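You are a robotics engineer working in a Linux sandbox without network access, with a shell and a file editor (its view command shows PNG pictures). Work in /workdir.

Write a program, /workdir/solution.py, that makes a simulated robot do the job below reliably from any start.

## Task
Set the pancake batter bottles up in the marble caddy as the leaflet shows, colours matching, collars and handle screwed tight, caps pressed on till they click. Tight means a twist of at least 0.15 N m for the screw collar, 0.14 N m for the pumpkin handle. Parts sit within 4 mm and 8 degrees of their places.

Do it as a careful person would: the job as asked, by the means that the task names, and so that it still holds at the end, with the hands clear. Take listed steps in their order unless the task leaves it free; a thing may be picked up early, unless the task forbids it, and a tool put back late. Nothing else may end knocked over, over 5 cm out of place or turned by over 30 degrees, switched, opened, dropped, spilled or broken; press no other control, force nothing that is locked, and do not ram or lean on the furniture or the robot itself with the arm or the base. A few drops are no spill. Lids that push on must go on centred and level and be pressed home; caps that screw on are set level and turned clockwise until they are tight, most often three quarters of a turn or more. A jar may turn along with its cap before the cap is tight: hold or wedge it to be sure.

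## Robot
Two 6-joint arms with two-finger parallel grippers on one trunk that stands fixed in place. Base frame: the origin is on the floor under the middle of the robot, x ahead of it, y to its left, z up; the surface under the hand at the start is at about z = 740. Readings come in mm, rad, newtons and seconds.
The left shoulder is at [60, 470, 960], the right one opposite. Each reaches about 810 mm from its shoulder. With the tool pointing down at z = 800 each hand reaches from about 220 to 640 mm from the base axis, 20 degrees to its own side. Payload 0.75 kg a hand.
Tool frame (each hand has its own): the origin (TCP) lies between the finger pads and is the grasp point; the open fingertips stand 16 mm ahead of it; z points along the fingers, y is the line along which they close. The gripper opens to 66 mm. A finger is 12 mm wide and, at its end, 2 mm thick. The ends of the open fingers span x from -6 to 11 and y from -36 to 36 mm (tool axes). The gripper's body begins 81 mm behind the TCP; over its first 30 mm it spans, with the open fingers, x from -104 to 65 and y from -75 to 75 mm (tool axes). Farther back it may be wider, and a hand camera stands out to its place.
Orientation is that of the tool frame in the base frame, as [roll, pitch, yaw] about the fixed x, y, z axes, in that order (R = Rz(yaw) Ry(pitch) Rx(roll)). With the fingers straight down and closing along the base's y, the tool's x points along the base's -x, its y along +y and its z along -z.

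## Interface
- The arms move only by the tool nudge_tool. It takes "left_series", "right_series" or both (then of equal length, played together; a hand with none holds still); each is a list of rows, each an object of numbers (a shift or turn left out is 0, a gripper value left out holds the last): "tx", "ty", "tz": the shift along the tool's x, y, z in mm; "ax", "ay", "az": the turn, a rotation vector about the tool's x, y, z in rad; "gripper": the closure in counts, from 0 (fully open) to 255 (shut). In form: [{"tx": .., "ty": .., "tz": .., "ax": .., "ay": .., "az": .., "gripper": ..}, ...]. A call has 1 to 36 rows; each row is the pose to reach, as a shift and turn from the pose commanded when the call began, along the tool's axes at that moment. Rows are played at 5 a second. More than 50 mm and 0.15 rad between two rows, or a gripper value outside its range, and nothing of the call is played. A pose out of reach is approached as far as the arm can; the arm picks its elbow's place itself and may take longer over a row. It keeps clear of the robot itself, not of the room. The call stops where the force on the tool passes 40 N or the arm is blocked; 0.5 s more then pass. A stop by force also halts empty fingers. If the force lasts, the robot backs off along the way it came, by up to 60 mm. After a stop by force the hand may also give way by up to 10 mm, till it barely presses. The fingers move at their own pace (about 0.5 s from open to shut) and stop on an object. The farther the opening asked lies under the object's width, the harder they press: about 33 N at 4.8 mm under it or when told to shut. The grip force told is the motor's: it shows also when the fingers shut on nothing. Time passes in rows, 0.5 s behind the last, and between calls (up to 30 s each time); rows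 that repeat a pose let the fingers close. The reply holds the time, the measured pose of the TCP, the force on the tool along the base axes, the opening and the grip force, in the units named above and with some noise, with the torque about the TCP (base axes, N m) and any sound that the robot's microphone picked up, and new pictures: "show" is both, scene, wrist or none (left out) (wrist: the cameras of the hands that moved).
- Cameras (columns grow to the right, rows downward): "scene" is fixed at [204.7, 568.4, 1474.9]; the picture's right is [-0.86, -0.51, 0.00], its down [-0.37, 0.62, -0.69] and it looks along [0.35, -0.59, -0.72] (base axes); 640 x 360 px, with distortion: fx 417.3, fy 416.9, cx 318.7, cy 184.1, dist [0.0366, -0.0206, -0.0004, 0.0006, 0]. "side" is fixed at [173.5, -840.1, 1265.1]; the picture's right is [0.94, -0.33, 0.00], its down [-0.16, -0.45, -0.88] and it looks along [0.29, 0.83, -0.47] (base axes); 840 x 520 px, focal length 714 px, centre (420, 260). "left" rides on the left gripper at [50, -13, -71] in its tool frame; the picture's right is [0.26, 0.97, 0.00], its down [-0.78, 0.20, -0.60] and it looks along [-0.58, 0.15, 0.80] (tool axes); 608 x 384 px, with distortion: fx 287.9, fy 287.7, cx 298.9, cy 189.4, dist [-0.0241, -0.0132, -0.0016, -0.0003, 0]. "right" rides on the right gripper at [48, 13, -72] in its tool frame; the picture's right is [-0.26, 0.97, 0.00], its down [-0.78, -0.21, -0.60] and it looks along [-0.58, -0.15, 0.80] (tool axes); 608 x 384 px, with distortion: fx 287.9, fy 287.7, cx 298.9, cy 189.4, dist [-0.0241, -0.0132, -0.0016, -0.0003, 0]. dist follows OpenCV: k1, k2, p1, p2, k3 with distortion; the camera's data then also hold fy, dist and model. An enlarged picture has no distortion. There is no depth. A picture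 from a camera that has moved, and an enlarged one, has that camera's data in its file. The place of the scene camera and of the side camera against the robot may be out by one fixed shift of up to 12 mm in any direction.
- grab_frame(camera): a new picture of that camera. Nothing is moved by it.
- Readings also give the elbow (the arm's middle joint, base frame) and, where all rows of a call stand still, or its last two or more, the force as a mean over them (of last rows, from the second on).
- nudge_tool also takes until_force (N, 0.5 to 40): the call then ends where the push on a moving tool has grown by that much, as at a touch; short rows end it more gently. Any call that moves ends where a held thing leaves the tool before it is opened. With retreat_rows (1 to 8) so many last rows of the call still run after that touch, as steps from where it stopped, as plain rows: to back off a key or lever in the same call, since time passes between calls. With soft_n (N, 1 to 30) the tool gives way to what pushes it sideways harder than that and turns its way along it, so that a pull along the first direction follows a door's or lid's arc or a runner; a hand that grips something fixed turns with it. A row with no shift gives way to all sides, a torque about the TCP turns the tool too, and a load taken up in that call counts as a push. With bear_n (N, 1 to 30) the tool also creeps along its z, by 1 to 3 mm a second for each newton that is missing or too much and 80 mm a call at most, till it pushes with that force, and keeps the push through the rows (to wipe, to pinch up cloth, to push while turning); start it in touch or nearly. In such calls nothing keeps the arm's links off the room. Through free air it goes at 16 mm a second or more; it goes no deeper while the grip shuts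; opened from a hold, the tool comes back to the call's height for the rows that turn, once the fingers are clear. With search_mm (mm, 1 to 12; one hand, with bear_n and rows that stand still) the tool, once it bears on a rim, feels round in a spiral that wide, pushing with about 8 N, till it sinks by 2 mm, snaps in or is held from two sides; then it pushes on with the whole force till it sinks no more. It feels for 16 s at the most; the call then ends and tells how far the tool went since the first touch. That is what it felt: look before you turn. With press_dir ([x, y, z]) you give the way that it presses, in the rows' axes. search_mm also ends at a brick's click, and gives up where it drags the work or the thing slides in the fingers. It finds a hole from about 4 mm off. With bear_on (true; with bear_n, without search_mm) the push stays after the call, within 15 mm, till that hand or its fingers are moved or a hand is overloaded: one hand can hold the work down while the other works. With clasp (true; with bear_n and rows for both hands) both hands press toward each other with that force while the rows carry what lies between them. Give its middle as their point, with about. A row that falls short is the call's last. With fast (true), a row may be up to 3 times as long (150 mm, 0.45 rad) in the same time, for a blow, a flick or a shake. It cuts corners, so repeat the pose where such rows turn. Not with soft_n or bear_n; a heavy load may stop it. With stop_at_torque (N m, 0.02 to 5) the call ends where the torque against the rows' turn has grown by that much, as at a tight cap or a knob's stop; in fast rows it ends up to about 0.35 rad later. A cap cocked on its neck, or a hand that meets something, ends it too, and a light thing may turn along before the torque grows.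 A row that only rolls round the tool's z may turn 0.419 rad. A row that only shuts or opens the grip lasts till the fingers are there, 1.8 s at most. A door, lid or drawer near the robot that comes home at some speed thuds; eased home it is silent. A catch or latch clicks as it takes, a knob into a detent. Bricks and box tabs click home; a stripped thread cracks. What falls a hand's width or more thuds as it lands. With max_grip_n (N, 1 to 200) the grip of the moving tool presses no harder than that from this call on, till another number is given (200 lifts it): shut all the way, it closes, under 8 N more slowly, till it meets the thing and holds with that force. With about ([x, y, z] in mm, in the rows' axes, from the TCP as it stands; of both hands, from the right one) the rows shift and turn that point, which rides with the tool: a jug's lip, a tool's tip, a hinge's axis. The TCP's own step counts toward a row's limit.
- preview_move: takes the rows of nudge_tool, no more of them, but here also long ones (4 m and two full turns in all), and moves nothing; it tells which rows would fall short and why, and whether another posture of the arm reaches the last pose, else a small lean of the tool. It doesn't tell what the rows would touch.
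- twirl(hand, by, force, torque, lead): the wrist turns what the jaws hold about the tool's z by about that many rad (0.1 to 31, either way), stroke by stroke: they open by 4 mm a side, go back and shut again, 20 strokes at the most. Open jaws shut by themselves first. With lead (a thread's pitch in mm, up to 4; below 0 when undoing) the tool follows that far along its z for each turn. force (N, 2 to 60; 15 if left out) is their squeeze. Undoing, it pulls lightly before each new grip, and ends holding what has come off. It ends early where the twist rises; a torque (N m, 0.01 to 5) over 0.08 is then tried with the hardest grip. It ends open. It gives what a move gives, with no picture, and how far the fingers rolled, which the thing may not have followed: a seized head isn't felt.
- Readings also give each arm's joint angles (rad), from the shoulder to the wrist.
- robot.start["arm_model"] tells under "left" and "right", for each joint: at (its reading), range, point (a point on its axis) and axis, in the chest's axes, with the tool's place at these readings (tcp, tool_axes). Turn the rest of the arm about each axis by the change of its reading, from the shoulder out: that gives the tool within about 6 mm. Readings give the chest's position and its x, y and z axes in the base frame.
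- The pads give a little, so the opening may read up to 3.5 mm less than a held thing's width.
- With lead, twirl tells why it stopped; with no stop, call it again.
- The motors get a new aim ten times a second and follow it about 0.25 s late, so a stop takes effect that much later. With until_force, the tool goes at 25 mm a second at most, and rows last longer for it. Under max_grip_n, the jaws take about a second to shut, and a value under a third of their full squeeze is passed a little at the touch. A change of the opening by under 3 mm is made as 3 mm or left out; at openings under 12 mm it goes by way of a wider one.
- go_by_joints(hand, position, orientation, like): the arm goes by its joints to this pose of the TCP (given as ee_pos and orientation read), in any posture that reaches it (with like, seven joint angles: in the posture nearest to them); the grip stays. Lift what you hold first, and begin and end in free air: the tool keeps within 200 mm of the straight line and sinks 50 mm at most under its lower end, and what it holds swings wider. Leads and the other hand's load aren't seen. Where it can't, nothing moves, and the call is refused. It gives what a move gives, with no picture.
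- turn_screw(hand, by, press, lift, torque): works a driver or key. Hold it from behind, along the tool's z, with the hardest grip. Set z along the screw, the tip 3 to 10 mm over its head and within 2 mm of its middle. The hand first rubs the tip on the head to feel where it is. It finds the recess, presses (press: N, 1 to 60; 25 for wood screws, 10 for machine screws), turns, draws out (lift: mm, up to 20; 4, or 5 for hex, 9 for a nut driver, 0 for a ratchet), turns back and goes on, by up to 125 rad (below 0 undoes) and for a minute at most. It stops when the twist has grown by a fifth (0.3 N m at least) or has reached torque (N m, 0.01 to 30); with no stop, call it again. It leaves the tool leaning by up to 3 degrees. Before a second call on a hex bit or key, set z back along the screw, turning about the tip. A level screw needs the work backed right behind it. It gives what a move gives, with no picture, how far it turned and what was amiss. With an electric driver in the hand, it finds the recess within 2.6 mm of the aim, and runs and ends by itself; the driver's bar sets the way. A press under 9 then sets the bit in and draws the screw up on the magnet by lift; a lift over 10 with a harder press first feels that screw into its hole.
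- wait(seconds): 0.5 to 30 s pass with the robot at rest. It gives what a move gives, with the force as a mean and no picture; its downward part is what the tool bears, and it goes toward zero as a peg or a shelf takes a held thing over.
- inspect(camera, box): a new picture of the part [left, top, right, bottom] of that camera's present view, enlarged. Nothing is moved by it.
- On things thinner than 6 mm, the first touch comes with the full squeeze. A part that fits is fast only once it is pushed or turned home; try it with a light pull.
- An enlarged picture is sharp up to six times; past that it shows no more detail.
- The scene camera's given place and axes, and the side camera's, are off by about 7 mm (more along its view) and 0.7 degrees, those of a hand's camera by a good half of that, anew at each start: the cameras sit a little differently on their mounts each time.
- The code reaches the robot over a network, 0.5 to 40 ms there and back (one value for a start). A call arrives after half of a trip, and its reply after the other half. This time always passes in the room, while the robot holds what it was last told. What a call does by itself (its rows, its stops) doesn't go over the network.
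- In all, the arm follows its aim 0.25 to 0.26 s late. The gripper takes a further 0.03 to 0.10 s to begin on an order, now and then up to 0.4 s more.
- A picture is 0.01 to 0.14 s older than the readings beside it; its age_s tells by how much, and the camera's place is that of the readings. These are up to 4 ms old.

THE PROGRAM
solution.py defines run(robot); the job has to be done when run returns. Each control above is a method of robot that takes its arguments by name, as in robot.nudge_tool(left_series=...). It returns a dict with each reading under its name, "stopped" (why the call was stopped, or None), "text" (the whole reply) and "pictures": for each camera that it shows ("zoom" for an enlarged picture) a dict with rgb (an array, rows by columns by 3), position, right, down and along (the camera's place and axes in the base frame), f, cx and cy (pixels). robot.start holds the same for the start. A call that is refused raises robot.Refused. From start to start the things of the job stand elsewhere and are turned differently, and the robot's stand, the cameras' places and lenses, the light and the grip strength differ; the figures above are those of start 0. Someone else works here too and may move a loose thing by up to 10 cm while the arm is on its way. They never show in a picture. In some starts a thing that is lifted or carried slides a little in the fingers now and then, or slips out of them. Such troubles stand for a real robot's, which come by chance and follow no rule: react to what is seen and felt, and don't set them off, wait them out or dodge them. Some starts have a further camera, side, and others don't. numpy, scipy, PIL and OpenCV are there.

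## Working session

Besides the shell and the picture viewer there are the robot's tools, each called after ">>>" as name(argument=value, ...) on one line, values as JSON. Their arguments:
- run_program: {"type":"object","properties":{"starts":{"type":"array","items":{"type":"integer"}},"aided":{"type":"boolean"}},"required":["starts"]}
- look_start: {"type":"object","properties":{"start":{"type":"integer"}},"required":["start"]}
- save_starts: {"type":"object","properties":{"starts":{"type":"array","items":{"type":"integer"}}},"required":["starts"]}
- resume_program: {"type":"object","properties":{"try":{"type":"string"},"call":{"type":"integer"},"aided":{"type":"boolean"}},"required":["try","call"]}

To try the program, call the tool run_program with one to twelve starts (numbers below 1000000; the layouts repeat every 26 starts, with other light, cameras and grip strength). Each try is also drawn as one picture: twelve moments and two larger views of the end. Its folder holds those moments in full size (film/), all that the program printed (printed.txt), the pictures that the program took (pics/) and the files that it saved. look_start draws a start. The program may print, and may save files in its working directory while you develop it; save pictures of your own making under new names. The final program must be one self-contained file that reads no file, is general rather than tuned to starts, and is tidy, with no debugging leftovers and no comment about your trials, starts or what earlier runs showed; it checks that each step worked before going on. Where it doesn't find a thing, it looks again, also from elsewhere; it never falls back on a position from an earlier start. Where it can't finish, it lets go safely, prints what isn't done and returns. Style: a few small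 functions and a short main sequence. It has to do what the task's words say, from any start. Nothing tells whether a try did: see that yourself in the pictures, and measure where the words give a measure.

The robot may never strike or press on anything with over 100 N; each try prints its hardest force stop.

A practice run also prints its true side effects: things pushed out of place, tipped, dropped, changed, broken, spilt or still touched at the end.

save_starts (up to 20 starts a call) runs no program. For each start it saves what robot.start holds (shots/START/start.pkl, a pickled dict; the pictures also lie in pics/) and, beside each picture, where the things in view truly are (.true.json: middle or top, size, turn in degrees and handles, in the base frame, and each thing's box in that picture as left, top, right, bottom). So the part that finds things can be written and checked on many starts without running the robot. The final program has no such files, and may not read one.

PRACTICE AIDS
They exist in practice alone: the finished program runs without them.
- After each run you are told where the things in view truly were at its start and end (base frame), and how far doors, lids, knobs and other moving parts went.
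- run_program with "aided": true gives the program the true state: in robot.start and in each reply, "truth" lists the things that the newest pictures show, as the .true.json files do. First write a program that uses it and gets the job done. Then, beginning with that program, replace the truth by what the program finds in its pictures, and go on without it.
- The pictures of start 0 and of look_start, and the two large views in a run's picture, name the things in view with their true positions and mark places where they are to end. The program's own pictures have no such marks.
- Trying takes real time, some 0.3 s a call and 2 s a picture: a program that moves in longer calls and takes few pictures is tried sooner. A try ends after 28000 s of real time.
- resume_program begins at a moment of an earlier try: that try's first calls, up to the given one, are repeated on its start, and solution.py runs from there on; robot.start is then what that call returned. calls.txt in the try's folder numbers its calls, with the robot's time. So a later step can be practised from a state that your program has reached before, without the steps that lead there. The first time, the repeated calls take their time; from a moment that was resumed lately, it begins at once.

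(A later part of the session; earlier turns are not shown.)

```bash
cd /workdir && cat src/60_plan.py src/70_cell.py
```

```text
# ---------------------------------------------------------------- planning

HEADINGS = np.arange(0, 360, 5) * DEG
SLANTS = np.arange(-120, 136, 5) * DEG
HOVER = 45.0

Transfer = namedtuple("Transfer", "merit ease arm slant heading end_heading")


def grasp(part, heading, slant):
    """The tool's pose in the axes of a part that it grips."""
    return shift(z=part.grip) @ pointing(heading, slant) @ shift(x=-2, z=part.past - 16)


def hand_points(arm, width):
    """Points on the outside of a hand, in the tool's axes."""
    finger = [(x, width / 2 + y, 16 - 66 * t) for t in np.linspace(0, 1, 7) for x, y in
              ((8 + 23 * t, 0), (8 + 23 * t, 2 + 20 * t), (-3 - 22 * t, 2 + 20 * t))]
    finger += [(28, width / 2 + y, -68) for y in (0, 15, 30)]
    rail = [(x, y, z) for x, z in ((28, -81), (28, -103), (-28, -81)) for y in np.linspace(-75, 75, 11)]
    camera = [(x, y - 13 * arm.side, z) for x, z in ((40, -76), (54, -68), (63, -80), (52, -90)) for y in (-8, 0, 8)]
    body = [(x, y, z) for x, z in ((-65, -81), (-104, -81), (-104, -135), (35, -130), (35, -170)) for y in (-22, 0, 22)]
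    return np.array(finger + [(x, -y, z) for x, y, z in finger] + rail + camera + body)


def arm_points(arm, q):
    """Points on the outside of the hand and the forearm at these joint angles."""
    _, wrist, tool = (arm.stand @ link for link in links(arm.shoulder, np.array(q) + arm.zero))
    forearm = turned(*((35, z) for z in np.arange(20, -FOREARM, -40)), sides=4)
    return np.concatenate([carry(tool, hand_points(arm, OPEN)), carry(wrist, forearm)], -2).reshape(-1, 3)


def freedom(arm, tools):
    """How far the joints are from their limits at these poses; below 0 where they can't be reached."""
    q = arm.solve(tools)
    return np.nan_to_num(np.minimum(q - JOINT_LOW, JOINT_HIGH - q).min(-1), nan=-1.0)


def ease(arm, tools, width, blocks, rise=HOVER):
    """How comfortably the hand gets down to these poses: 1 is plenty of room, below 0 it may touch something."""
    room = np.minimum(freedom(arm, tools), freedom(arm, shift(z=rise) @ tools)) / 0.25
    able, hand = room > 0, hand_points(arm, width)
    points = carry(tools[able], hand)
    floor = np.where(hand[:, 2] > 0, 4 * (points[..., 2] - TABLE), points[..., 2] - TABLE)
    room[able] = np.minimum(room[able], (np.minimum(clearance(points, blocks), floor.min(-1)) - 4) / 12)
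    return np.where(able, np.minimum(room, 1 + room / 20), -9)


def grasp_ease(arm, part, pose, blocks, rise):
    """The ease of each grasp, by slant and heading, on the part at this pose."""
    tools = pose @ grasp(part, HEADINGS, SLANTS[:, None])
    rises = tools[..., 2, :3].T
    askew = 2 * np.abs(rises[1]) if lean(pose) > 0.5 else np.max([8 * np.abs(rises[1]), 2 * rises[0], 3 * rises[2] + 2.4], 0)
    return np.minimum(ease(arm, tools, part.opening, blocks, rise), 1.2 - askew.T)


def carry_ease(arm, tools, blocks):
    """The ease of these poses for the hand with what it holds."""
    room = clearance(carry(tools @ arm.grasp, arm.held.points[::5]), blocks) / 30
    return np.minimum(ease(arm, tools, arm.held.part.opening, blocks), room)


def best_transfer(thing, starts, ends):
    """The arm and grasp that serve best at both ends; starts and ends hold each arm's grasp_ease."""
    found, headings = [], HEADINGS.reshape(4 if thing.kind == "bottle" else len(HEADINGS), -1)
    for arm in starts:
        start, end = (table[arm].reshape(len(SLANTS), *headings.shape) for table in (starts, ends))
        both = np.minimum(start.max(1), end.max(1))
        merit = 0.8 * both + 0.1 * (start.max(1) + end.max(1)) - 0.3 * np.abs(SLANTS[:, None] - 0.3) * (lean(thing.pose) < 0.5)
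        i, j = np.unravel_index(merit.argmax(), both.shape)
        found.append(Transfer(merit[i, j], both[i, j], arm, SLANTS[i], *(headings[t[i, :, j].argmax(), j] for t in (start, end))))
    return max(found, key=lambda way: way.merit)


def best_stroke(tables):
    """The arm and slant with the widest free swing round a part, the heading at which a clockwise stroke begins, and its swing."""
    found = []
    for (arm, table), steps in itertools.product(tables.items(), range(2, 15)):
        least = np.min([np.roll(table, -i, axis=1) for i in range(steps + 1)], axis=0)
        score = np.minimum(least, 0.05) * 40 + np.minimum(least, 0.7) + 0.7 * np.log(steps) - 0.3 * np.abs(SLANTS[:, None])
        i, j = np.unravel_index(score.argmax(), score.shape)
        found.append((score[i, j], least[i, j], arm, SLANTS[i], HEADINGS[j] + HEADINGS[steps], HEADINGS[steps]))
    _, least, *stroke = max(found, key=lambda each: each[0])
    if least < 0:
        raise Failed("no room to turn it")
    return stroke


def raised(arm, tool, height):
    """Joint angles for the pose lifted to this height, drawn in and turned where the arm could not reach it."""
    tool = shift(z=max(height - tool[2, 3], 0)) @ tool
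    wrist = tool[:3, 3] - HAND_LENGTH * tool[:3, 2] - arm.shoulder
    excess = 1 - np.sqrt(595 ** 2 - wrist[2] ** 2) / np.hypot(*wrist[:2])
    return np.clip(arm.solve(shift(*(-max(excess, 0) * wrist[:2])) @ tool), JOINT_LOW - 0.1, JOINT_HIGH + 0.1)


def route(arm, goal, blocks):
    """Joint angles that take the hand, and what it holds, to the goal over whatever stands between."""
    points = hand_points(arm, arm.width if arm.held else OPEN)
    if arm.held:
        points = np.r_[points, carry(arm.grasp, arm.held.points[::5])]
    start, best = arm.tool, (0, None, None)
    for height in np.arange(min(start[2, 3], goal[2, 3]), 1100, 15):
        first, last = raised(arm, start, height), raised(arm, goal, height)
        swept = carry(arm.forward(np.linspace(first, last, 30) + arm.zero), points)
        gap = min(swept[..., 2].min() - TABLE, clearance(swept, blocks).min())
        if gap > best[0] + 1:
            best = gap, first, last
        if best[0] > 22:
            break
    _, first, last = best
    if first is None:
        raise Failed(f"no way there for the {arm.name} arm")
    return arm.line(start, arm.forward(first + arm.zero)) + arm.sweep(first, last) + arm.line(arm.forward(last + arm.zero), goal)


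# ---------------------------------------------------------------- the work cell

# Survey poses of the left hand, mirrored for the right: x, y, z, then heading inward, tilt and roll in degrees.
SURVEY = [(270, 170, 1020, 25, -10, 0), (380, 140, 1000, 0, 5, 0), (440, 160, 930, 12, 35, 0), (480, 135, 920, 68, 38, 0),
          (490, 230, 960, 45, 15, 25), (560, 330, 960, 25, 15, -20), (600, 400, 915, 15, 5, 0), (560, 420, 970, -15, 10, 0),
          (420, 400, 940, 50, 30, 0), (290, 420, 1020, 5, -5, 0), (250, 300, 1000, 70, 0, 0), (350, 260, 930, 20, 15, -45),
          (330, 200, 1060, 40, 15, 30)]
SURVEY_SHIFTS = [(-20, 30, 10, -15, 0, 0), (0, 0, 0, 0, 0, 0), (20, 15, 20, 10, 5, 0)]
PARK = (330, 400, 1000, 20, 10, 0)


def station(arm, x, y, z, heading, tilt, roll):
    return shift(x, arm.side * y, z) @ pointing(-arm.side * heading * DEG, tilt * DEG) @ turn(2, arm.side * roll * DEG)


class Cell:
    """The robot, and what it knows of the table."""

    def __init__(self, robot):
        self.robot, self.arms = robot, [Arm(robot, "left"), Arm(robot, "right")]
        self.caddy, self.clutter, self.watcher, self.surveys = Thing("caddy"), np.zeros((0, 4)), None, 0
        self.things = [self.caddy, *(Thing(kind, colour) for kind in ("bottle", "collar", "cap") for colour in COLOURS),
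                       Thing("block"), Thing("handle"), *(Thing("nozzle") for _ in COLOURS)]

    def other(self, arm):
        return self.arms[arm is self.arms[0]]

    def besides(self, *things):
        return [thing for thing in self.things if thing not in things and thing.pose is not None]

    def blocks(self, *without):
        return np.r_[columns(self.besides(*without)), self.clutter]

    def stack(self, pose):
        """The parts that are set up at this place of the caddy."""
        return [t for t in self.things if t.seat is not None and np.hypot(*(t.pose - pose)[:2, 3]) < 15]

    def eases(self, thing, part, pose, rise=HOVER):
        """Each arm's grasp_ease, with the far end of a lying thing counted as in the way."""
        own = columns([Thing(thing.kind, thing.colour, pose)])
        far = np.linalg.norm(own[:, :2] - (pose @ shift(z=part.grip))[:2, 3], axis=1) > 45
        blocks = np.r_[self.blocks(thing, *self.stack(pose)), own[far]]
        return {arm: grasp_ease(arm, part, pose, blocks, rise) for arm in self.arms}

    def go(self, arm, goal, width=None):
        """Moves through free air, well over the loose things too, as they may have been shifted."""
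        loose = columns(t for t in self.besides(arm.held, self.caddy) if t.seat is None) + (0, 0, 100, -10)
        arm.follow(route(arm, goal, np.r_[self.blocks(arm.held), loose]), width)

    def park(self, arm):
        if np.linalg.norm((arm.tool - station(arm, *PARK))[:3, 3]) > 30:
            self.go(arm, station(arm, *PARK), OPEN)

    def survey(self):
        """Moves both hands through the survey poses, a little elsewhere each time, and gives the pictures from each."""
        views, self.surveys = [], self.surveys + 1
        for place in np.add(SURVEY, SURVEY_SHIFTS[self.surveys % len(SURVEY_SHIFTS)]):
            while min(clearance(carry(station(arm, *place), hand_points(arm, OPEN)), self.blocks()) for arm in self.arms) < 30:
                place[2] += 10
            paths = [arm.sweep(arm.q, arm.solve(station(arm, *place))) for arm in self.arms]
            aims = [arm.aims(path + path[-1:] * (max(map(len, paths)) + 1 - len(path))) for arm, path in zip(self.arms, paths)]
            reply = self.robot.nudge_tool(**{arm.name + "_series": arm.rows(a) for arm, a in zip(self.arms, aims)}, show="wrist")
            for arm, path, a in zip(self.arms, paths, aims):
                arm.aim, travel = a[-1], path[-1] - arm.q
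                arm.read(reply)
                arm.rest_aim(travel)
            views += [View(arm, reply["pictures"][arm.name], self.arms) for arm in self.arms]
        return views

    def level(self, views):
        """Corrects the arms' stand so that the things stand on a level table."""
        upright = [thing for thing in self.besides() if lean(thing.pose) < 0.1]
        feet, weight = np.array([thing.pose[:3, 3] for thing in upright]), np.ones(len(upright))
        rows = np.c_[feet[:, :2], weight]
        for _ in range(5):
            a, b, c = np.linalg.lstsq(rows * weight[:, None], feet[:, 2] * weight)[0]
            weight = 1 / np.hypot(1, rows @ (a, b, c) - feet[:, 2])
        stand = shift(z=TABLE) @ as_pose(np.r_[0, 0, 0, -b, a, 0]) @ shift(z=-c)
        for arm in self.arms:
            arm.stand = stand
        for thing in self.besides():
            thing.pose = stand @ thing.pose
        for thing in upright:
            thing.pose = shift(*thing.pose[:2, 3], TABLE) @ turn(2, spin(thing.pose))
        for view in views:
            view.place()

    def locate(self, views):
        """Finds the things whose place is not known."""
        for _, group in itertools.groupby([t for t in self.things if t.pose is None], lambda thing: thing.kind):
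            shares = votes(views, self.besides())
            for thing in group:
                find(thing, views, shares, self.besides(thing))

    def get_to_know(self):
        """Calibrates the arms, and finds the set and all else on the table."""
        views = self.survey()
        sightings = Sightings(views)
        calibrate(self.arms, sightings)
        self.locate(views)
        self.level(views)
        self.clutter = clutter(votes(views, self.besides()), sightings.points(), self.besides())

    def look_again(self):
        """Looks over the table, and finds anew what is no longer at its place."""
        views = self.survey()
        for thing in self.besides():
            if thing.seat is None:
                near, missed = best_views(views, thing.pivot + 20 * UP, 12), (thing.pose[:3, 3] == thing.missed_at).all()
                score = fit(thing, near, resting_doubt(thing, 1.5, 0.5), self.besides(thing))
                if missed or score < max(0.7 * thing.score, SURE_SCORE):
                    thing.pose = None
            elif self.caddy.pose is not None:
                thing.pose = self.caddy.pose @ thing.seat
        self.locate(views)

    def find_all(self):
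        """Looks again till the place of each thing is known."""
        for tries_left in (3, 2, 1, 0):
            missing = [thing for thing in self.things if thing.pose is None and thing.kind != "block"]
            if missing and not tries_left:
                raise Failed(f"the {missing[0]} is not to be found")
            if missing:
                self.look_again()

    def close_up(self, arm, point, span):
        """An enlarged picture from the hand's camera, span high around the point."""
        reply, picture = self.robot.wait(seconds=0.5), self.robot.start["pictures"][arm.name]
        for each in self.arms:
            each.read(reply)
        size = np.array(picture["rgb"].shape[1::-1])
        seen = carry(np.linalg.inv(arm.tool @ arm.mount @ arm.eye), point[None])[0]
        half = size / 2 * np.clip(span * picture["f"] / seen[2] / size[1], 1 / 6, 1)
        middle = np.clip(seen[:2] / seen[2] * picture["f"] + [picture["cx"], picture["cy"]], half, size - half)
        zoom = self.robot.inspect(camera=arm.name, box=np.r_[middle - half, middle + half].round().astype(int).tolist())
        return View(arm, zoom["pictures"]["zoom"], self.arms)

    def watch(self, arm, point, subjects, across):
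        """Brings the idle hand's camera to a clear view of the subjects at the point, across the view from another eye."""
        self.watcher, worker = arm, self.other(arm)
        taken = cKDTree(np.concatenate([arm_points(worker, worker.q) + height * UP for height in (-40, 0, 35)]))
        gap = lambda q: taken.query(arm_points(arm, q))[0].min()
        heading, tilt, far = np.meshgrid(HEADINGS, np.arange(10, 60, 10) * DEG, (200, 250, 300))
        tools = pointing(heading.ravel(), tilt.ravel())
        ways = (tools @ arm.eye)[:, :3, :3] @ unit(np.array([0, -0.25, 1]))
        eyes = point - ways * far.ravel()[:, None]
        tools[:, :3, 3] += eyes - (tools @ arm.eye)[:, :3, 3]
        score = np.linalg.norm(np.cross(ways, unit(point - across)), axis=1) + 0.3 * np.hypot(*ways[:, :2].T) - far.ravel() / 1500
        score = np.where(ease(arm, tools, OPEN, self.blocks() + (0, 0, 10, 10), 0) > 0.7, score, -9)
        for lowest in (point, point - 35 * UP):
            score += 0.45 * np.tanh(clearance(np.linspace(lowest - 30 * ways, eyes, 30, axis=1), self.blocks(*subjects)) / 7)
        for tool in tools[np.argsort(-score)[:np.sum(score > -5)]]:
            if gap(arm.solve(tool)) > 50 and gap(arm.sweep(arm.solve(tool), arm.solve(station(arm, *PARK)))) > 45:
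                path = route(arm, tool, self.blocks())
                if gap(path) > min(45, gap(arm.q) - 5):
                    return arm.follow(path, OPEN)
        raise Failed("no place to watch from")
```

```bash
cd /workdir && cat src/80_steps.py src/90_main.py tools/dev.py
```

```text
# ---------------------------------------------------------------- taking and setting down

RELAY_SPOTS = [(x, y) for x in (340, 290, 390) for y in (50, -50, 0, 100, -100, 150, -150)]


def approach(cell, arm, thing, hold):
    """Looks at the thing from close by, and brings the open fingers round it."""
    cell.park(cell.other(arm))
    cell.go(arm, shift(z=30) @ thing.pose @ hold, OPEN)
    views = [cell.close_up(arm, thing.pivot - 10 * UP, 70)]
    known, score = thing.pose, fit(thing, views, resting_doubt(thing, 2.5, 0.5), cell.besides(thing))
    if score < LEAST_SCORE:
        thing.pose, thing.missed_at = known, known[:3, 3]
        raise Failed(f"the {thing} is not where it was")
    goal = thing.pose @ hold
    arm.move(shift(z=15) @ goal, thing.part.opening)
    arm.settle(shift(z=15) @ goal, 1.5, 4)
    arm.move(goal, mm=5)
    arm.settle(goal, 1.0, 1.5)


def holds(arm, thing):
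    return -5 < arm.width - thing.part.width < 3


def pick(cell, arm, thing, hold):
    approach(cell, arm, thing, hold)
    arm.grip(0)
    if not holds(arm, thing):
        raise Failed(f"the fingers missed the {thing}")
    arm.held, arm.grasp, arm.clicked = thing, np.linalg.inv(arm.tool) @ thing.pose, False
    arm.move(shift(z=25) @ arm.tool, mm=10)


def let_go(arm, thing):
    """Takes the strain off the arm, opens the fingers and lifts them clear."""
    arm.relax()
    if arm.held:
        thing.pose, arm.held = arm.tool @ arm.grasp, None
    arm.grip(thing.part.opening)
    thing.part = PARTS[thing.kind]
    arm.move(shift(z=HOVER - 10) @ arm.tool, mm=12)


def look_in_hand(cell, arm):
    """Finds how the held thing sits in the fingers."""
    thing = arm.held
    thing.pose = arm.tool @ arm.grasp
    views = [cell.close_up(arm, thing.pivot - 10 * UP, 70)]
    thing.pose = arm.tool @ arm.grasp
    fit(thing, views, (1.5, 1.5, 2.5, 0.03, 0.03, 0), cell.besides(thing))
    arm.grasp = np.linalg.inv(arm.tool) @ thing.pose


def set_down(cell, arm, pose):
    """Sets the held thing on the table."""
    thing = arm.held
    cell.go(arm, shift(z=25) @ pose @ np.linalg.inv(arm.grasp))
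    look_in_hand(cell, arm)
    goal = pose @ np.linalg.inv(arm.grasp)
    arm.settle(shift(z=10) @ goal, 2, 4)
    arm.move(shift(z=-4) @ goal, mm=3)
    let_go(arm, thing)
    thing.pose = shift(z=(pose - thing.pose)[2, 3]) @ thing.pose


def end_pose(way, thing, place):
    """The thing's pose at the place, turned so that the hand comes from the side it should."""
    return place @ turn(2, way.end_heading - way.heading)


def free_poses(cell, thing):
    """Poses in which the thing can be put on the table, well clear of all else."""
    poses = np.array([pose for spot in RELAY_SPOTS for pose in resting_poses(thing, spot, thing.part.rests[:1], 45)])
    return poses[clearance(carry(poses, thing.points), cell.blocks(thing)) > 25]


def relay(cell, thing, ends):
    """Moves the thing to a spot from which a hand can bring it to its place. The handle may be taken by its rod for this."""
    part, found = thing.part, []
    grips = {grip: cell.eases(thing, grip, thing.pose) for grip in [*ROD_GRIPS * (thing.kind == "handle"), part]}
    grip = max(grips, key=lambda grip: min(np.max(list(grips[grip].values())), 0.9) - abs(grip.grip - 100) / 500)
    for pose in free_poses(cell, thing):
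        second = best_transfer(thing, cell.eases(thing, part, pose), ends)
        if second.ease > 0.15:
            first = best_transfer(thing, grips[grip], cell.eases(thing, grip, pose))
            found.append((first.merit + second.merit, first, pose))
    _, way, pose = max(found, key=lambda each: each[0], default=(0, None, None))
    if not found or way.ease < -0.8:
        raise Failed(f"no way to bring the {thing} to its place")
    thing.part = grip
    pick(cell, way.arm, thing, grasp(grip, way.heading, way.slant))
    set_down(cell, way.arm, end_pose(way, thing, pose))


def entry(cell, thing):
    """The shift from a thing's place to where it is carried first: over it, or for the handle beside a gap between the bottles."""
    gaps = [cell.caddy.pose[:2, :2] @ pocket * -2.3 for pocket in POCKETS.values()]
    return shift(*min(gaps, key=lambda gap: gap[0]) * (thing.kind == "handle"), thing.part.over - thing.part.loose + 17)


def fetch(cell, thing, place):
    """Takes the thing and holds it near its place; gives the arm, and the place turned to suit it."""
    part = thing.part
    ends, entries = (cell.eases(thing, part, pose, 10) for pose in (place, entry(cell, thing) @ place))
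    for arm in cell.arms:
        from_own_side = -1.5 * arm.side * np.sin(spin(place) + HEADINGS) if thing.kind == "handle" else None
        ends[arm] = np.minimum(ends[arm], entries[arm].clip(None, from_own_side))
    for _ in range(3):
        way = best_transfer(thing, cell.eases(thing, part, thing.pose), ends)
        if way.ease > 0.15:
            pick(cell, way.arm, thing, grasp(part, way.heading, way.slant))
            place = end_pose(way, thing, place)
            cell.go(way.arm, entry(cell, thing) @ place @ np.linalg.inv(way.arm.grasp))
            return way.arm, place
        relay(cell, thing, ends)
    raise Failed(f"no way to bring the {thing} to its place")


# ---------------------------------------------------------------- putting together

# Twists in N m: the one that ends a stroke, and the one, as read with the wrist's own friction, that shows a tight thread.
SNUG, TIGHT = 0.15, 0.27
PITCH, MOST_TURNS = 2.0, 8


def eye_of(arm):
    return (arm.tool @ arm.eye)[:3, 3]


def lip_of(thing, place):
    """The point at which the thing meets what it is to stand on."""
    return place[:3, 3] + (thing.part.lip - thing.part.loose) * UP


def watch(cell, arm, thing, place, across):
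    """Brings the other hand's camera to bear on the place, across the view from this arm's camera."""
    cell.watch(cell.other(arm), lip_of(thing, place) + 5 * UP, [thing, cell.caddy, *cell.stack(place)], eye_of(across))


def close_view(cell, arm, thing, place):
    """A close view of the thing over its place, tied to what it is to stand on."""
    base = [t for t in cell.stack(place) if t is not thing] or [cell.caddy]
    tall = np.ptp(thing.points[:, 2])
    span = 90 + 0.7 * tall * (tall > 50)
    view = cell.close_up(arm, lip_of(thing, place) + (span / 2 - 45) * UP, span)
    register(view, joined(*base), cell.besides(*base))
    return view


def measure(cell, arm, thing, place, doubt):
    """Fits the thing, over its place, to views from two sides; gives the error found in the arm's own place."""
    views, drift = [close_view(cell, cell.other(arm), thing, place)], np.eye(4)
    if thing.kind == "handle":
        watch(cell, arm, thing, place, cell.other(arm))
        views.append(close_view(cell, cell.other(arm), thing, place))
    else:
        views.append(close_view(cell, arm, thing, place))
        drift = shift(*views[1].drift)
    if arm.held:
        thing.pose = drift @ arm.tool @ arm.grasp
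    doubts = doubt * np.array([1, 1, 1.5, 0.02, 0.02, 0.02 * (thing.kind == "bottle")])
    if fit(thing, views, doubts, cell.besides(thing)) < LEAST_SCORE:
        raise Failed(f"the {thing} is not to be seen")
    return drift


def align(cell, arm, place, doubt):
    """The tool's pose that has the held thing at its place, by what the cameras see."""
    arm.held.pose = arm.tool @ arm.grasp
    drift = measure(cell, arm, arm.held, place, doubt)
    arm.grasp = np.linalg.inv(drift @ arm.tool) @ arm.held.pose
    return np.linalg.inv(drift) @ place @ np.linalg.inv(arm.grasp)


def lower(arm, step):
    arm.play(arm.aims([arm.q + share * step for share in np.minimum(np.arange(1, 9) / 6, 1)]))


def dip(arm, goal, depth):
    """Lines the tip up by the wrist, then swings it by the shoulder alone through the goal and this much deeper."""
    arc = arm.slopes()[0][:, 1]
    for _ in range(6):
        across = (arm.miss(goal) - arc / arc[2] * arm.miss(goal)[2])[:2]
        if np.hypot(*across) > 0.5:
            arm.follow([arm.q + arm.shifted(across, WRIST)])
    lower(arm, np.eye(6)[1] * (arm.miss(goal)[2] - depth) / arc[2])


def stir(arm):
    """Leads the tip round a widening spiral and back, so that it finds its way on."""
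    angles = np.arange(1, 33) * np.pi / 4
    radii = np.minimum(angles / 3, 20 * (angles[-1] - angles) / np.pi).clip(0, 6)
    arm.play([arm.aim + arm.shifted((r * np.cos(a), r * np.sin(a)), WRIST) for r, a in zip(radii, angles)])


def seat(cell, arm, place):
    """Lowers the held thing into or onto its place."""
    thing, part = arm.held, arm.held.part
    at = lambda height: shift(z=height - part.loose) @ goal
    if thing.kind == "handle":
        outside = entry(cell, thing) @ place
        watch(cell, arm, thing, outside, arm)
        goal = align(cell, arm, outside, 4.0)
        cell.park(cell.other(arm))
        arm.move(goal)
        arm.move(shift(*(place - outside)[:2, 3]) @ goal, mm=10)
    watch(cell, arm, thing, place, arm)
    goal = align(cell, arm, place, 2.5)
    arm.settle(at(part.over + 10), 2, 4)
    for attempt in range(6):
        arm.settle(at(part.lip + 6), 1.5)
        if thing.kind == "bottle" or attempt and thing.kind != "handle":
            watch(cell, arm, thing, place, cell.other(arm))
        goal = align(cell, arm, place, 1.0)
        arm.settle(at(part.lip + 6), 2.5, 2.5)
        dip(arm, at(part.lip), 11)
        if arm.miss(at(part.lip - 7))[2] < 0 and thing.kind != "handle":
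            stir(arm)
        align(cell, arm, place, 1.5)
        if (thing.pose - place)[2, 3] < part.lip - part.loose - 4.5:
            if thing.kind == "bottle":
                lower(arm, arm.shifted((0, 0, arm.miss(at(part.loose - 2))[2]), [1, *WRIST]))
            return
    arm.move(at(part.over + 15))
    raise Failed(f"the {thing} does not go on")


def press(arm):
    """Pushes the held cap down, ever harder, till it clicks; takes a new grip if it slides in the fingers."""
    q, tool = arm.q, arm.tool
    for _ in range(3):
        for force in np.arange(8, 40, 3):
            if arm.clicked or arm.force[2] > 26:
                break
            aim = q - arm.sag(q) + arm.strain(q, force) + np.sign(arm.strain(q, 1)) * arm.slack(q) * [0, 1, 1, 0, 0, 0]
            arm.play([*np.linspace(arm.aim, aim, 3 if force > 8 else 5)[1:], aim, aim])
        if arm.clicked:
            return
        arm.relax()
        arm.grip(arm.held.part.opening)
        arm.settle(tool, 1.0, 1.0)
        arm.grip(0)
    print(f"The {arm.held} was not heard to click.")


def screw(cell, thing):
    """Turns the thing clockwise, stroke by stroke, till it stops a stroke and then stands a twist well over the one asked for."""
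    part, at = thing.part, 0.0
    midway = shift(z=(part.home - thing.seat[2, 3]) / 2) @ thing.pose
    arm, slant, heading, swing = best_stroke(cell.eases(thing, part, midway, 35))
    hold = grasp(part, heading, slant)
    approach(cell, arm, thing, hold)
    foot = shift(*thing.pivot[:2], thing.pose[2, 3] - thing.seat[2, 3]) @ turn(2, spin(thing.pose))

    def arc(start, end):
        angles = np.linspace(start, end, int(abs(end - start) / 0.12) + 2)[1:]
        return list(arm.solve(foot @ shift(z=thing.seat[2, 3]) @ turn(2, -angles) @ hold))

    def stroke(start, end, **guard):
        nonlocal at
        path = arc(start, end)
        stopped = arm.play([arm.aim] + arm.aims(path + path[-1:] * 2), 0, **guard)
        if not holds(arm, thing):
            raise Failed(f"the fingers lost the {thing}")
        at = -spin(np.linalg.inv(foot) @ arm.tool @ np.linalg.inv(hold))
        return stopped

    for _ in range(int(MOST_TURNS * 2 * np.pi / swing)):
        stopped = stroke(0, swing, stop_at_torque=SNUG)
        thing.seat[2, 3] = max(thing.seat[2, 3] - max(at, 0) / (2 * np.pi) * PITCH, part.home)
        arm.follow(arc(at, 0), part.width + 9)
        if stopped:
            for angle in np.arange(0, min(swing, 24 * DEG), 3 * DEG):
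                stroke(angle, angle + 3 * DEG)
                if arm.torque[2] > TIGHT:
                    let_go(arm, thing)
                    return arm
            arm.follow(arc(at, 0), part.width + 9)
    raise Failed(f"the {thing} does not get tight")


def check(cell, arm, thing, place, height):
    """Makes sure by the cameras that the thing sits at its place, at this height."""
    thing.pose = wanted = shift(z=height - thing.part.loose) @ place
    measure(cell, arm, thing, place, 1.5)
    off = np.linalg.inv(wanted) @ thing.pose
    if np.hypot(*off[:2, 3]) > 4 or abs(off[2, 3]) > 2.5 or lean(off) > 6 * DEG:
        raise Failed(f"the {thing} does not sit right")
    thing.pose = wanted
    cell.park(cell.other(arm))


# ---------------------------------------------------------------- the job

STEPS = [*(("bottle", colour) for colour in COLOURS), *(("nozzle", colour) for colour in COLOURS),
         *(("collar", colour) for colour in COLOURS[::-1]), *(("cap", colour) for colour in COLOURS), ("handle", None)]


def set_up(cell, thing, colour):
    """Brings one part to the pocket of this colour, or to the middle, and fastens it."""
    part = thing.part = PARTS[thing.kind]
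    spot = POCKETS.get(colour, (0, 0))
    place = cell.caddy.pose @ shift(*spot, part.loose)
    if thing.seat is None:
        arm, place = fetch(cell, thing, place)
        seat(cell, arm, place)
        if thing.kind == "cap":
            press(arm)
        let_go(arm, thing)
        check(cell, arm, thing, place, part.home if thing.kind == "cap" else part.loose)
        thing.seat = np.linalg.inv(cell.caddy.pose) @ thing.pose
    if thing.kind in ("collar", "handle"):
        arm = screw(cell, thing)
        watch(cell, arm, thing, place, arm)
        check(cell, arm, thing, place, part.home)
    thing.seat = shift(*spot, part.home)
    thing.pose = cell.caddy.pose @ thing.seat


def withdraw(cell):
    """Sets down what is still held, and parks the hands."""
    for arm in sorted(cell.arms, key=lambda arm: arm is not cell.watcher):
        if arm.held and holds(arm, arm.held):
            poses = (free_poses(cell, arm.held)[:, None] @ turn(2, HEADINGS[::2])).reshape(-1, 4, 4)
            set_down(cell, arm, poses[carry_ease(arm, poses @ np.linalg.inv(arm.grasp), cell.blocks(arm.held)).argmax()])
        elif arm.held:
            arm.held.pose, arm.held = arm.tool @ arm.grasp, None
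        arm.grip(OPEN)
        cell.park(arm)


def do_step(cell, kind, colour):
    fitting = [t for t in cell.things if t.kind == kind and t.colour in (colour, None) and t.seat is None]
    for tries_left in (3, 2, 1, 0):
        try:
            cell.find_all()
            return set_up(cell, fitting[0], colour)
        except (Failed, cell.robot.Refused) as trouble:
            print(f"{colour or ''} {kind}: {trouble}")
            if not tries_left:
                raise
            withdraw(cell)
            cell.look_again()


def run(robot):
    cell = Cell(robot)
    cell.get_to_know()
    for kind, colour in STEPS:
        do_step(cell, kind, colour)
    withdraw(cell)




# ================================================================ development wrappers (never in the final file)
import pickle, time, os, copy, sys, types, glob, traceback, functools
np.set_printoptions(precision=2, suppress=True, linewidth=190)
_m=sys.modules['devmod']=types.ModuleType('devmod')
for _c in(Cell,Arm,Thing,Piece,View,Part): _c.__module__='devmod'; setattr(_m,_c.__name__,_c)
D6=np.array([1,1,1,57.3,57.3,57.3]); DEPTH=[0]; CELL_=[None]; SH=[0]; QUIET=[0]
def log(*a): print(' '*DEPTH[0],*a, file=open('log.txt','a'))
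KIND={'batter bottle':'bottle','piping nozzle':'nozzle','screw collar':'collar','nozzle cap':'cap','pumpkin handle':'handle','marble caddy':'caddy'}
class Spy:
    def __init__(s,robot): s.r=robot; s.start=robot.start; s.Refused=robot.Refused; s.n=0; s.last=[]; s.t=0
    def __getattr__(s,k):
        if k.startswith('__'): raise AttributeError(k)
        f=getattr(s.r,k)
        def call(**kw):
            r=f(**kw); s.n+=1; s.t=r.get('time_s',s.t)
            if r.get('truth'): s.last=r['truth']
            snd=[l for l in r['text'].split('\n') if 'heard' in l.lower()]
            if r.get('stopped') or snd: log('   !',s.n,k,r.get('stopped'),snd)
            print(s.n,k,{a:(len(b) if a.endswith('series') else b) for a,b in kw.items()},'\n',r['text'],file=open('texts.txt','a'))
            return r
        return call
def dump(obj,path,cell):
    r=cell.robot; cell.robot=None
    for a in cell.arms: a.robot=None
    pickle.dump(obj,open(path,'wb')); cell.robot=r
    for a in cell.arms: a.robot=r
def save(cell,name):
    r=cell.robot; st={k:v for k,v in r.start.items() if k in('pictures','arm_model')}; name=f'c{r.n:04}_{name}'
    dump((cell,st,r.n),name+'.pkl',cell); np.savetxt(name+'.key',np.r_[cell.arms[0].q,cell.arms[1].q]); log('== saved',name,'t',round(r.t),'cpu',round(time.process_time()))
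def restore(robot,path):
    cell,st,n=pickle.load(open(path,'rb')); r=Spy(robot); r.start=st; r.n=n; cell.robot=r
    for a in cell.arms: a.robot=r
    for t in cell.things: t.pieces=pieces_of(t.kind,t.colour); t.part=PARTS[t.kind]
    CELL_[0]=cell; return cell
def resume(robot):
    q=np.concatenate([np.delete(np.array(robot.start[h+'_joint angles']),2)*[-s,1,1,-s,1,-s] for h,s in(('left',1),('right',-1))])
    only=open('/workdir/tmp/resume_from').read().split() if os.path.exists('/workdir/tmp/resume_from') else ['*']
    f=min(sorted(glob.glob(f'/workdir/runs/{only[0]}*.key'))[::-1],key=lambda f:np.abs(np.loadtxt(f)-q).max()); log('resuming',f,np.abs(np.loadtxt(f)-q).max())
    cell=restore(robot,f[:-3]+'pkl')
    for a in cell.arms: a.read(robot.start)
    return cell
def draw(view,things,others=(),gamma=0.8):
    im=(255*(view.rgb/255.)**gamma).astype(np.uint8)
    for i,t in enumerate(things):
        p,n,_=outline(t,view,[o for o in (*things,*others) if o is not t])
        for u in view.project(p): cv2.circle(im,tuple((u*16).astype(int).tolist()),12,(255,0,0) if i==0 else (0,255,255),-1,cv2.LINE_AA,4)
    return im
def name_of(x):
    if isinstance(x,Arm): return x.name
    if isinstance(x,Transfer): return f'[{x.arm.name} ease {x.ease:.2f} slant {np.degrees(x.slant):.0f} h {np.degrees(x.heading):.0f}>{np.degrees(x.end_heading):.0f}]'
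    if isinstance(x,(Thing,str,int)): return str(x)
    if isinstance(x,float): return f'{x:.2f}'
    if isinstance(x,np.ndarray) and x.shape==(4,4): return str(x[:3,3].round())
    return ''
def wrap(owner,name):
    def deco(g):
        f=globals()[name] if owner is None else getattr(owner,name)
        w=lambda *a,**k:g(f,*a,**k)
        globals().__setitem__(name,w) if owner is None else setattr(owner,name,w)
    return deco
def traced(name):
    def g(f,*a,**k):
        r=CELL_[0].robot; log(f'{name} #{r.n} t{r.t:.0f}',*[s for s in map(name_of,a) if s]); DEPTH[0]+=1
        try: return f(*a,**k)
        except Exception as e:
            if not hasattr(e,'told'): e.told=1; log('FAILED',repr(e))
            raise
        finally: DEPTH[0]-=1
    return g
for _n in 'set_up pick relay set_down seat press screw check withdraw let_go'.split():
    if _n in globals(): wrap(None,_n)(traced(_n))
for _n in 'look_again'.split(): wrap(Cell,_n)(traced(_n))
@wrap(Cell,'__init__')
def _(f,s,robot): f(s,Spy(robot)); CELL_[0]=s
@wrap(Cell,'survey')
def _(f,s):
    v=f(s); dump((s,v),f'survey{s.robot.n:04}.dat',s); return v
@wrap(Cell,'get_to_know')
def _(f,s):
    f(s); log('zero',*[np.degrees(a.zero) for a in s.arms],'stand',as_step(s.arms[0].stand)*D6,'clutter',len(s.clutter))
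    for t in s.besides(): log(t,t.pose[:3,3].round(),f'lean {np.degrees(lean(t.pose)):.0f} score {t.score:.2f}')
@wrap(Cell,'watch')
def _(f,s,arm,point,*a):
    f(s,arm,point,*a); d=eye_of(arm)-point; log(f'watch az {np.degrees(np.arctan2(d[1],d[0])):.0f} el {np.degrees(np.arcsin(unit(d)[2])):.0f} far {np.linalg.norm(d):.0f}')
@wrap(None,'find')
def _(f,t,*a):
    QUIET[0]+=1; r=f(t,*a); QUIET[0]-=1
    if t.pose is None: log('NOT FOUND',t,f'{t.score:.2f}')
    elif DEPTH[0]: log('found',t,t.pose[:3,3].round(),f'lean {np.degrees(lean(t.pose)):.0f} score {t.score:.2f}')
    return r
BASE=[]
@wrap(None,'register')
def _(f,v,t,o):
    QUIET[0]+=1; P=t.pose
    try: f(v,t,o)
    finally: QUIET[0]-=1; t.pose=P; BASE[:]=[t]; v.note=f'{v.arm.name[0]} {v.drift.round(1)} {agreement(t,[v],o)[0]:.2f} n{len(outline(t,v,o,3.0)[0])}'
@wrap(None,'fit')
def _(f,t,views,doubt,others=()):
    if QUIET[0]: return f(t,views,doubt,others)
    P,p=t.pose,t.pivot; r=f(t,views,doubt,others); SH[0]+=1; c=CELL_[0]; tag=f'v{c.robot.n:04}_{t.kind}'
    log('fit',t,f'{r:.2f} pivot',t.pivot-p,'turn',np.degrees(as_step(t.pose@np.linalg.inv(P))[3:]),*[getattr(v,'note','') for v in views if len(views)<4],tag if len(views)<4 else '')
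    if len(views)<4:
        base=BASE if hasattr(views[0],'note') else []; rest=[o for o in others if not(base and np.hypot(*(o.pose-base[0].pose)[:2,3])<15)]
        cv2.imwrite(tag+'.jpg',np.hstack([draw(v,[t,*base],rest) for v in views])[...,::-1],[1,92])
        dump((views,t,P,np.array(doubt),list(others),list(base)),tag+'.dat',c)
    return r
@wrap(None,'measure')
def _(f,cell,arms,t,place,*a):
    r=f(cell,arms,t,place,*a); d=t.pose@np.linalg.inv(place); log('  -> off',(t.pose-place)[:3,3],'tilt',np.degrees(as_step(d)[3:])); return r
@wrap(None,'best_stroke')
def _(f,*a):
    r=f(*a); log('stroke',r[0].name,np.degrees(r[1]).round(),np.degrees(r[2:])); return r
@wrap(None,'end_pose')
def _(f,way,*a): log('way',name_of(way)); return f(way,*a)
@wrap(Arm,'settle')
def _(f,s,goal,*a):
    n=s.robot.n; f(s,goal,*a); log('settle',s.robot.n-n,(s.tool-goal)[:3]@np.r_[s.tip,1],np.degrees(as_step(s.tool@np.linalg.inv(goal))[3:]).round(1))
@wrap(Arm,'play')
def _(f,s,aims,width=None,**k):
    r=f(s,aims,width,**k); who=sys._getframe(2).f_code.co_name
    if who in('lower','stir','press','stroke') or (who=='grip' and width==0): log(' ',who,(s.tool@np.r_[s.tip,1])[:3].round(1),'F',s.force,'T',s.torque,f'{s.torque@s.tool[:3,2]/s.tool[2,2]:.2f}','w',s.width,s.squeeze)
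    return r
@wrap(None,'do_step')
def _(f,cell,kind,colour):
    save(cell,f'{kind}_{colour}'); return f(cell,kind,colour)
if os.path.exists('/workdir/tmp/only'):
    STEPS=[s for s in STEPS if s[0] in open('/workdir/tmp/only').read().split()]
@wrap(None,'run')
def _(f,robot):
    try:
        if robot.start['time_s']>5: return go_on(resume(robot))
        f(robot)
    except Exception: log(traceback.format_exc()); print(traceback.format_exc()[-100:])
    finally: save(CELL_[0],'end')
def go_on(cell):
    for kind,colour in STEPS:
        spot=POCKETS.get(colour,(0,0))
        if not any(t.kind==kind and t.seat is not None and np.allclose(t.seat[:3,3],(*spot,t.part.home)) for t in cell.things): do_step(cell,kind,colour)
    withdraw(cell)
```

```bash
cd /workdir && cat tmp/body.py; grep -h -o "[^.]*robot's body[^.]*\." runs/02[01]_*/texts.txt | sort | uniq -c | head -30; cat tools/fake.py; cat tmp/fk.sh; cat tools/off2.py
```

```text
exec(open('/workdir/tools/off2.py').read())
class A: pass
seen=set(); free=[]
for f in sorted(glob.glob('runs/0[12]*/texts.txt')):
    for blk in re.split(r'\n(?=\d+ (?:nudge_tool|wait|inspect))',open(f).read()):
        for h in('left','right'):
            m=re.search(h+r'_ee_pos: (.*)\n.*'+h+r'_orientation: (.*)\n'.replace('.*'+h,h,0),blk) if 0 else None
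            p=re.search(h+r'_ee_pos: (\[.*\])',blk); o=re.search(h+r'_orientation: (\[.*\])',blk); w=re.search(h+r'_grip_width: (.*)',blk)
            if not p: continue
            T=shift(*eval(p[1])); T[:3,:3]=Rotation.from_euler('xyz',eval(o[1])).as_matrix(); a=A(); a.side=1 if h=='left' else -1
            hp=hand_points(a,float(w[1])); P=carry(T,hp); d=np.maximum(P[:,0]-180,P[:,2]-840); k=d.argmin()
            hit=re.search(h+r" hand out of reach.*?row \d+: (.*?);",blk)
            key=(f,tuple((T[:3,3]//15).tolist()),bool(hit))
            if key in seen: continue
            seen.add(key)
            if hit: print('HIT',f[5:17],blk[:4],h,T[:3,3].round(),T[:3,2].round(2),'pt',hp[k].round(),P[k].round(),round(d[k]),hit[1][-14:])
            elif d[k]<32: free.append((d[k],f[5:17],h,hp[k].round(),P[k].round()))
for x in sorted(free,key=lambda x:x[0])[:12]: print('free',*x)
      9 left hand out of reach, approached as far as the arm can: row 1 (row 1: the arm would meet the robot's body; short by 10.
      6 left hand out of reach, approached as far as the arm can: row 1 (row 1: the arm would meet the robot's body; short by 11.
      3 left hand out of reach, approached as far as the arm can: row 1 (row 1: the arm would meet the robot's body; short by 13.
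     16 left hand out of reach, approached as far as the arm can: row 1 (row 1: the arm would meet the robot's body; short by 14.
      9 left hand out of reach, approached as far as the arm can: row 1 (row 1: the arm would meet the robot's body; short by 15.
      1 left hand out of reach, approached as far as the arm can: row 1 (row 1: the arm would meet the robot's body; short by 3.
      1 left hand out of reach, approached as far as the arm can: row 1 (row 1: the arm would meet the robot's body; short by 4.
      1 left hand out of reach, approached as far as the arm can: row 1 (row 1: the arm would meet the robot's body; short by 5.
      4 left hand out of reach, approached as far as the arm can: row 1 (row 1: the arm would meet the robot's body; short by 6.
     24 left hand out of reach, approached as far as the arm can: row 1 (row 1: the arm would meet the robot's body; short by 7.
     20 left hand out of reach, approached as far as the arm can: row 1 (row 1: the arm would meet the robot's body; short by 8.
     25 left hand out of reach, approached as far as the arm can: row 1 (row 1: the arm would meet the robot's body; short by 9.
      1 left hand out of reach, approached as far as the arm can: row 18 (row 18: the arm would meet the robot's body; short by 7.
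      1 left hand out of reach, approached as far as the arm can: row 18 (row 18: the arm would meet the robot's body; short by 8.
      3 left hand out of reach, approached as far as the arm can: row 2 (row 2: the arm would meet the robot's body; short by 12.
      1 left hand out of reach, approached as far as the arm can: row 2 (row 2: the arm would meet the robot's body; short by 13.
      3 left hand out of reach, approached as far as the arm can: row 2 (row 2: the arm would meet the robot's body; short by 15.
      1 left hand out of reach, approached as far as the arm can: row 2 (row 2: the arm would meet the robot's body; short by 19.
      1 left hand out of reach, approached as far as the arm can: row 2 (row 2: the arm would meet the robot's body; short by 7.
      1 left hand out of reach, approached as far as the arm can: row 20 (row 20: the arm would meet the robot's body; short by 12.
      1 left hand out of reach, approached as far as the arm can: row 24 (row 24: the arm would meet the robot's body; short by 16.
      1 left hand out of reach, approached as far as the arm can: row 25 (row 25: the arm would meet the robot's body; short by 16.
      1 left hand out of reach, approached as far as the arm can: row 26 (row 26: the arm would meet the robot's body; short by 13.
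      1 left hand out of reach, approached as far as the arm can: row 27 (row 27: the arm would meet the robot's body; short by 16.
      1 left hand out of reach, approached as far as the arm can: row 29 (row 29: the arm would meet the robot's body; short by 7.
      1 left hand out of reach, approached as far as the arm can: row 3 (row 3: the arm would meet the robot's body; short by 9.
      2 right hand out of reach, approached as far as the arm can: row 1 (row 1: the arm would meet the robot's body; short by 4.
      5 right hand out of reach, approached as far as the arm can: row 1 (row 1: the arm would meet the robot's body; short by 5.
      1 right hand out of reach, approached as far as the arm can: row 1 (row 1: the arm would meet the robot's body; short by 9.
      1 right hand out of reach, approached as far as the arm can: row 13 (row 13: the arm would meet the robot's body; short by 10.
"""Kinematic smoke test without vision: fake.py layout..."""
import sys,os,pickle,numpy as np,json,glob,time
os.chdir('/workdir'); exec(open('tools/lib.py').read().replace('def draw','def draw0'))
def fit(t,views,doubt,others=()): return 1.0
def register(v,t,o): pass
def know(s):
    arms,things,blocks=layout(S); s.clutter=blocks
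    for t in s.things:
        o=[o for o in things if (o.kind,o.colour)==(t.kind,t.colour)][0]; things.remove(o); t.pose=o.pose; t.score=1
    if 'HANDLE' in os.environ:
        n=0; del STEPS[:-1]
        for t in s.things:
            if t.kind in('caddy','handle','block'): continue
            col=t.colour or COLOURS[n]; n+=t.colour is None; t.seat=shift(*POCKETS[col],t.part.home); t.pose=s.caddy.pose@t.seat
    for a in s.arms: a.follow(a.sweep(a.q,a.solve(station(a,*SURVEY[-1]))))
Cell.get_to_know=know; Cell.look_again=lambda s:None
exec(open('tools/dev.py').read()); dump=lambda *a:None; draw=lambda *a:np.zeros((2,2,3),np.uint8)
class Robot:
    class Refused(Exception): pass
    def __init__(s,start):
        s.start=start; s.t=0; s.arms={h:Arm(s,h) for h in('left','right')}; s.w={'left':66.,'right':66.}; s.tw=0; s.n=0
    def reply(s):
        r={'stopped':None,'text':'','time_s':s.t,'pictures':{}}
        for h,a in s.arms.items():
            T=a.forward(a.q); r[h+'_ee_pos']=T[:3,3]; r[h+'_orientation']=Rotation.from_matrix(T[:3,:3]).as_euler('xyz')
            r[h+'_joint angles']=np.insert(a.q*[-a.side,1,1,-a.side,1,-a.side],2,0); r[h+'_force']=[0,0,0]; r[h+'_ft_torque']=[0,0,.3*(s.tw>5)]; r[h+'_grip_width']=s.w[h]; r[h+'_finger_force']=0
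        return r
    def pic(s,h,box=(0,0,608,384)):
        a=s.arms[h]; C=a.forward(a.q)@a.eye; k=608/(box[2]-box[0])
        return dict(rgb=np.full((384,608,3),128,np.uint8),position=C[:3,3],right=C[:3,0],down=C[:3,1],along=C[:3,2],f=288*k,cx=(299-box[0])*k,cy=(189-box[1])*k)
    def nudge_tool(s,show=None,max_grip_n=None,**kw):
        fr=sys._getframe(); names=[]; thing=None
        while fr: names.append(fr.f_code.co_name); thing=fr.f_locals.get('thing',thing); fr=fr.f_back
        s.tw=s.tw+.5 if 'screw' in names else 0
        for h,a in s.arms.items():
            rows=kw.get(h+'_series')
            if rows is None: continue
            assert 1<=len(rows)<=36; P=[as_pose(np.array([r.get(k,0) for k in ROW_KEYS])) for r in rows]
            for A,B in zip([np.eye(4)]+P,P):
                st=as_step(np.linalg.inv(A)@B); assert np.linalg.norm(st[:3])<=50 and np.linalg.norm(st[3:])<=.15,st
                aim=joints_for(a.shoulder,a.forward(a.aim)@B); assert not np.isnan(aim).any()
                if (np.minimum(aim-JOINT_LOW,JOINT_HIGH-aim)<-.05).any() and s.n>1: log('LIMIT',aim)
                q=aim+a.sag(a.q); a.q=np.clip(a.q,q-.8*a.slack(q),q+.8*a.slack(q))
                o=s.arms['left' if h=='right' else 'right']; d=cKDTree(arm_points(o,o.q)).query(arm_points(a,a.q))[0].min()
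                if d<40 and s.n>1: log('NEAR',round(d))
            a.aim=aim; s.t+=.5+len(rows)/5
            if 'gripper' in rows[0]: g=rows[0]['gripper']; s.w[h]=66*(1-g/255) if g<255 else thing.part.width-1
        s.n+=1; r=s.reply()
        if 'stop_at_torque' in kw and s.tw>3: r['stopped']='torque'
        if 'press' in names: r['text']='heard: snap'
        return r
    def wait(s,seconds): s.t+=seconds; return s.reply()
    def inspect(s,camera,box): return {'text':'','pictures':{'zoom':s.pic(camera,box)}}
for S in map(int,sys.argv[1:]):
    os.makedirs(f'/workdir/tmp/fake{S}',exist_ok=True); os.chdir(f'/workdir/tmp/fake{S}'); os.system('rm -f *'); t0=time.time()
    r=Robot(pickle.load(open(f'/workdir/shots/{S}/start.pkl','rb'))); run(r); L=open('log.txt').read()
    print(S,'t',round(r.t),'cpu',round(time.time()-t0),{k:L.count(k) for k in('relay','FAILED','LIMIT','NEAR')},flush=True); os.system('rm -f *.jpg *.key')
cd /workdir; (python3 tools/fake.py $(seq 0 12) > tmp/fa.txt 2>&1 & python3 tools/fake.py $(seq 13 25) > tmp/fb.txt 2>&1; wait); cat tmp/fa.txt tmp/fb.txt | grep "^[0-9]* t " | awk '{print $1,$3,$7,$9,$11,$13}' | tr -d ',}' | tr '\n' '|'; echo; grep  FAILED tmp/fake*/log.txt | sort | uniq -c
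"""Offline helpers on run folders: exec this, then sv(run) -> (cell, views), ck(run, pattern) -> cell."""
import sys,types,pickle,glob,os,time
os.chdir('/workdir'); exec(''.join(open(f).read() for f in sorted(glob.glob('/workdir/src/[1-9]*.py'))))
np.set_printoptions(precision=2, suppress=True, linewidth=170)
_m=sys.modules['devmod']=types.ModuleType('devmod')
for _c in(Cell,Arm,Thing,Piece,View,Part): setattr(_m,_c.__name__,_c)
_m.Part=type('Part',(tuple,),{'__new__':lambda c,*a:Part(*a) if len(a)==len(Part._fields) else PARTS['caddy']})
def sv(run,i=0): return pickle.load(open(sorted(glob.glob(f'/workdir/runs/{run}/survey*.dat'))[i],'rb'))
def ck(run,pat): return pickle.load(open(sorted(glob.glob(f'/workdir/runs/{run}/c*{pat}*.pkl'))[0],'rb'))[0]
def ready(run):
    "first survey with the calibration of the first checkpoint"
    c0,views=sv(run); c=ck(run,'')
    for a,b in zip(c0.arms,c.arms): a.zero,a.mount,a.stand=b.zero,b.mount,b.stand
    for v in views: v.place()
    return c,views
def topview(cell,scale=0.6,extra=None):
    im=np.full((int(720*scale),int(1360*scale),3),255,np.uint8); P=lambda x,y:(int((680-y)*scale),int((900-x)*scale))
    for x,y,r,t in sorted(cell.clutter.tolist() if extra is None else extra.tolist(),key=lambda b:b[3]):
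        col=cv2.applyColorMap(np.uint8([[np.clip((t-740)/200*255,0,255)]]),cv2.COLORMAP_JET)[0,0].tolist(); cv2.circle(im,P(x,y),int(r*scale),col,-1)
    for x,y,r,t in columns(cell.besides()): cv2.circle(im,P(x,y),int(r*scale),(0,0,0),1)
    return im
def ortho(views,z=0,scale=0.6):
    g=np.stack(np.meshgrid(np.arange(900,180,-1/scale),np.arange(680,-680,-1/scale),indexing='ij'),-1); pts=np.dstack([g,np.full(g.shape[:2],TABLE+z)])
    L=[]
    for v in views:
        px=v.project(pts).astype(np.float32); m=cv2.remap(v.clear(),px,None,cv2.INTER_NEAREST); a=cv2.remap(v.rgb,px,None,cv2.INTER_LINEAR).astype(np.float32); a[m==0]=np.nan; L.append(a)
    import warnings; warnings.simplefilter('ignore')
    return np.nan_to_num(np.nanmedian(L,0)).astype(np.uint8)[...,::-1]
```

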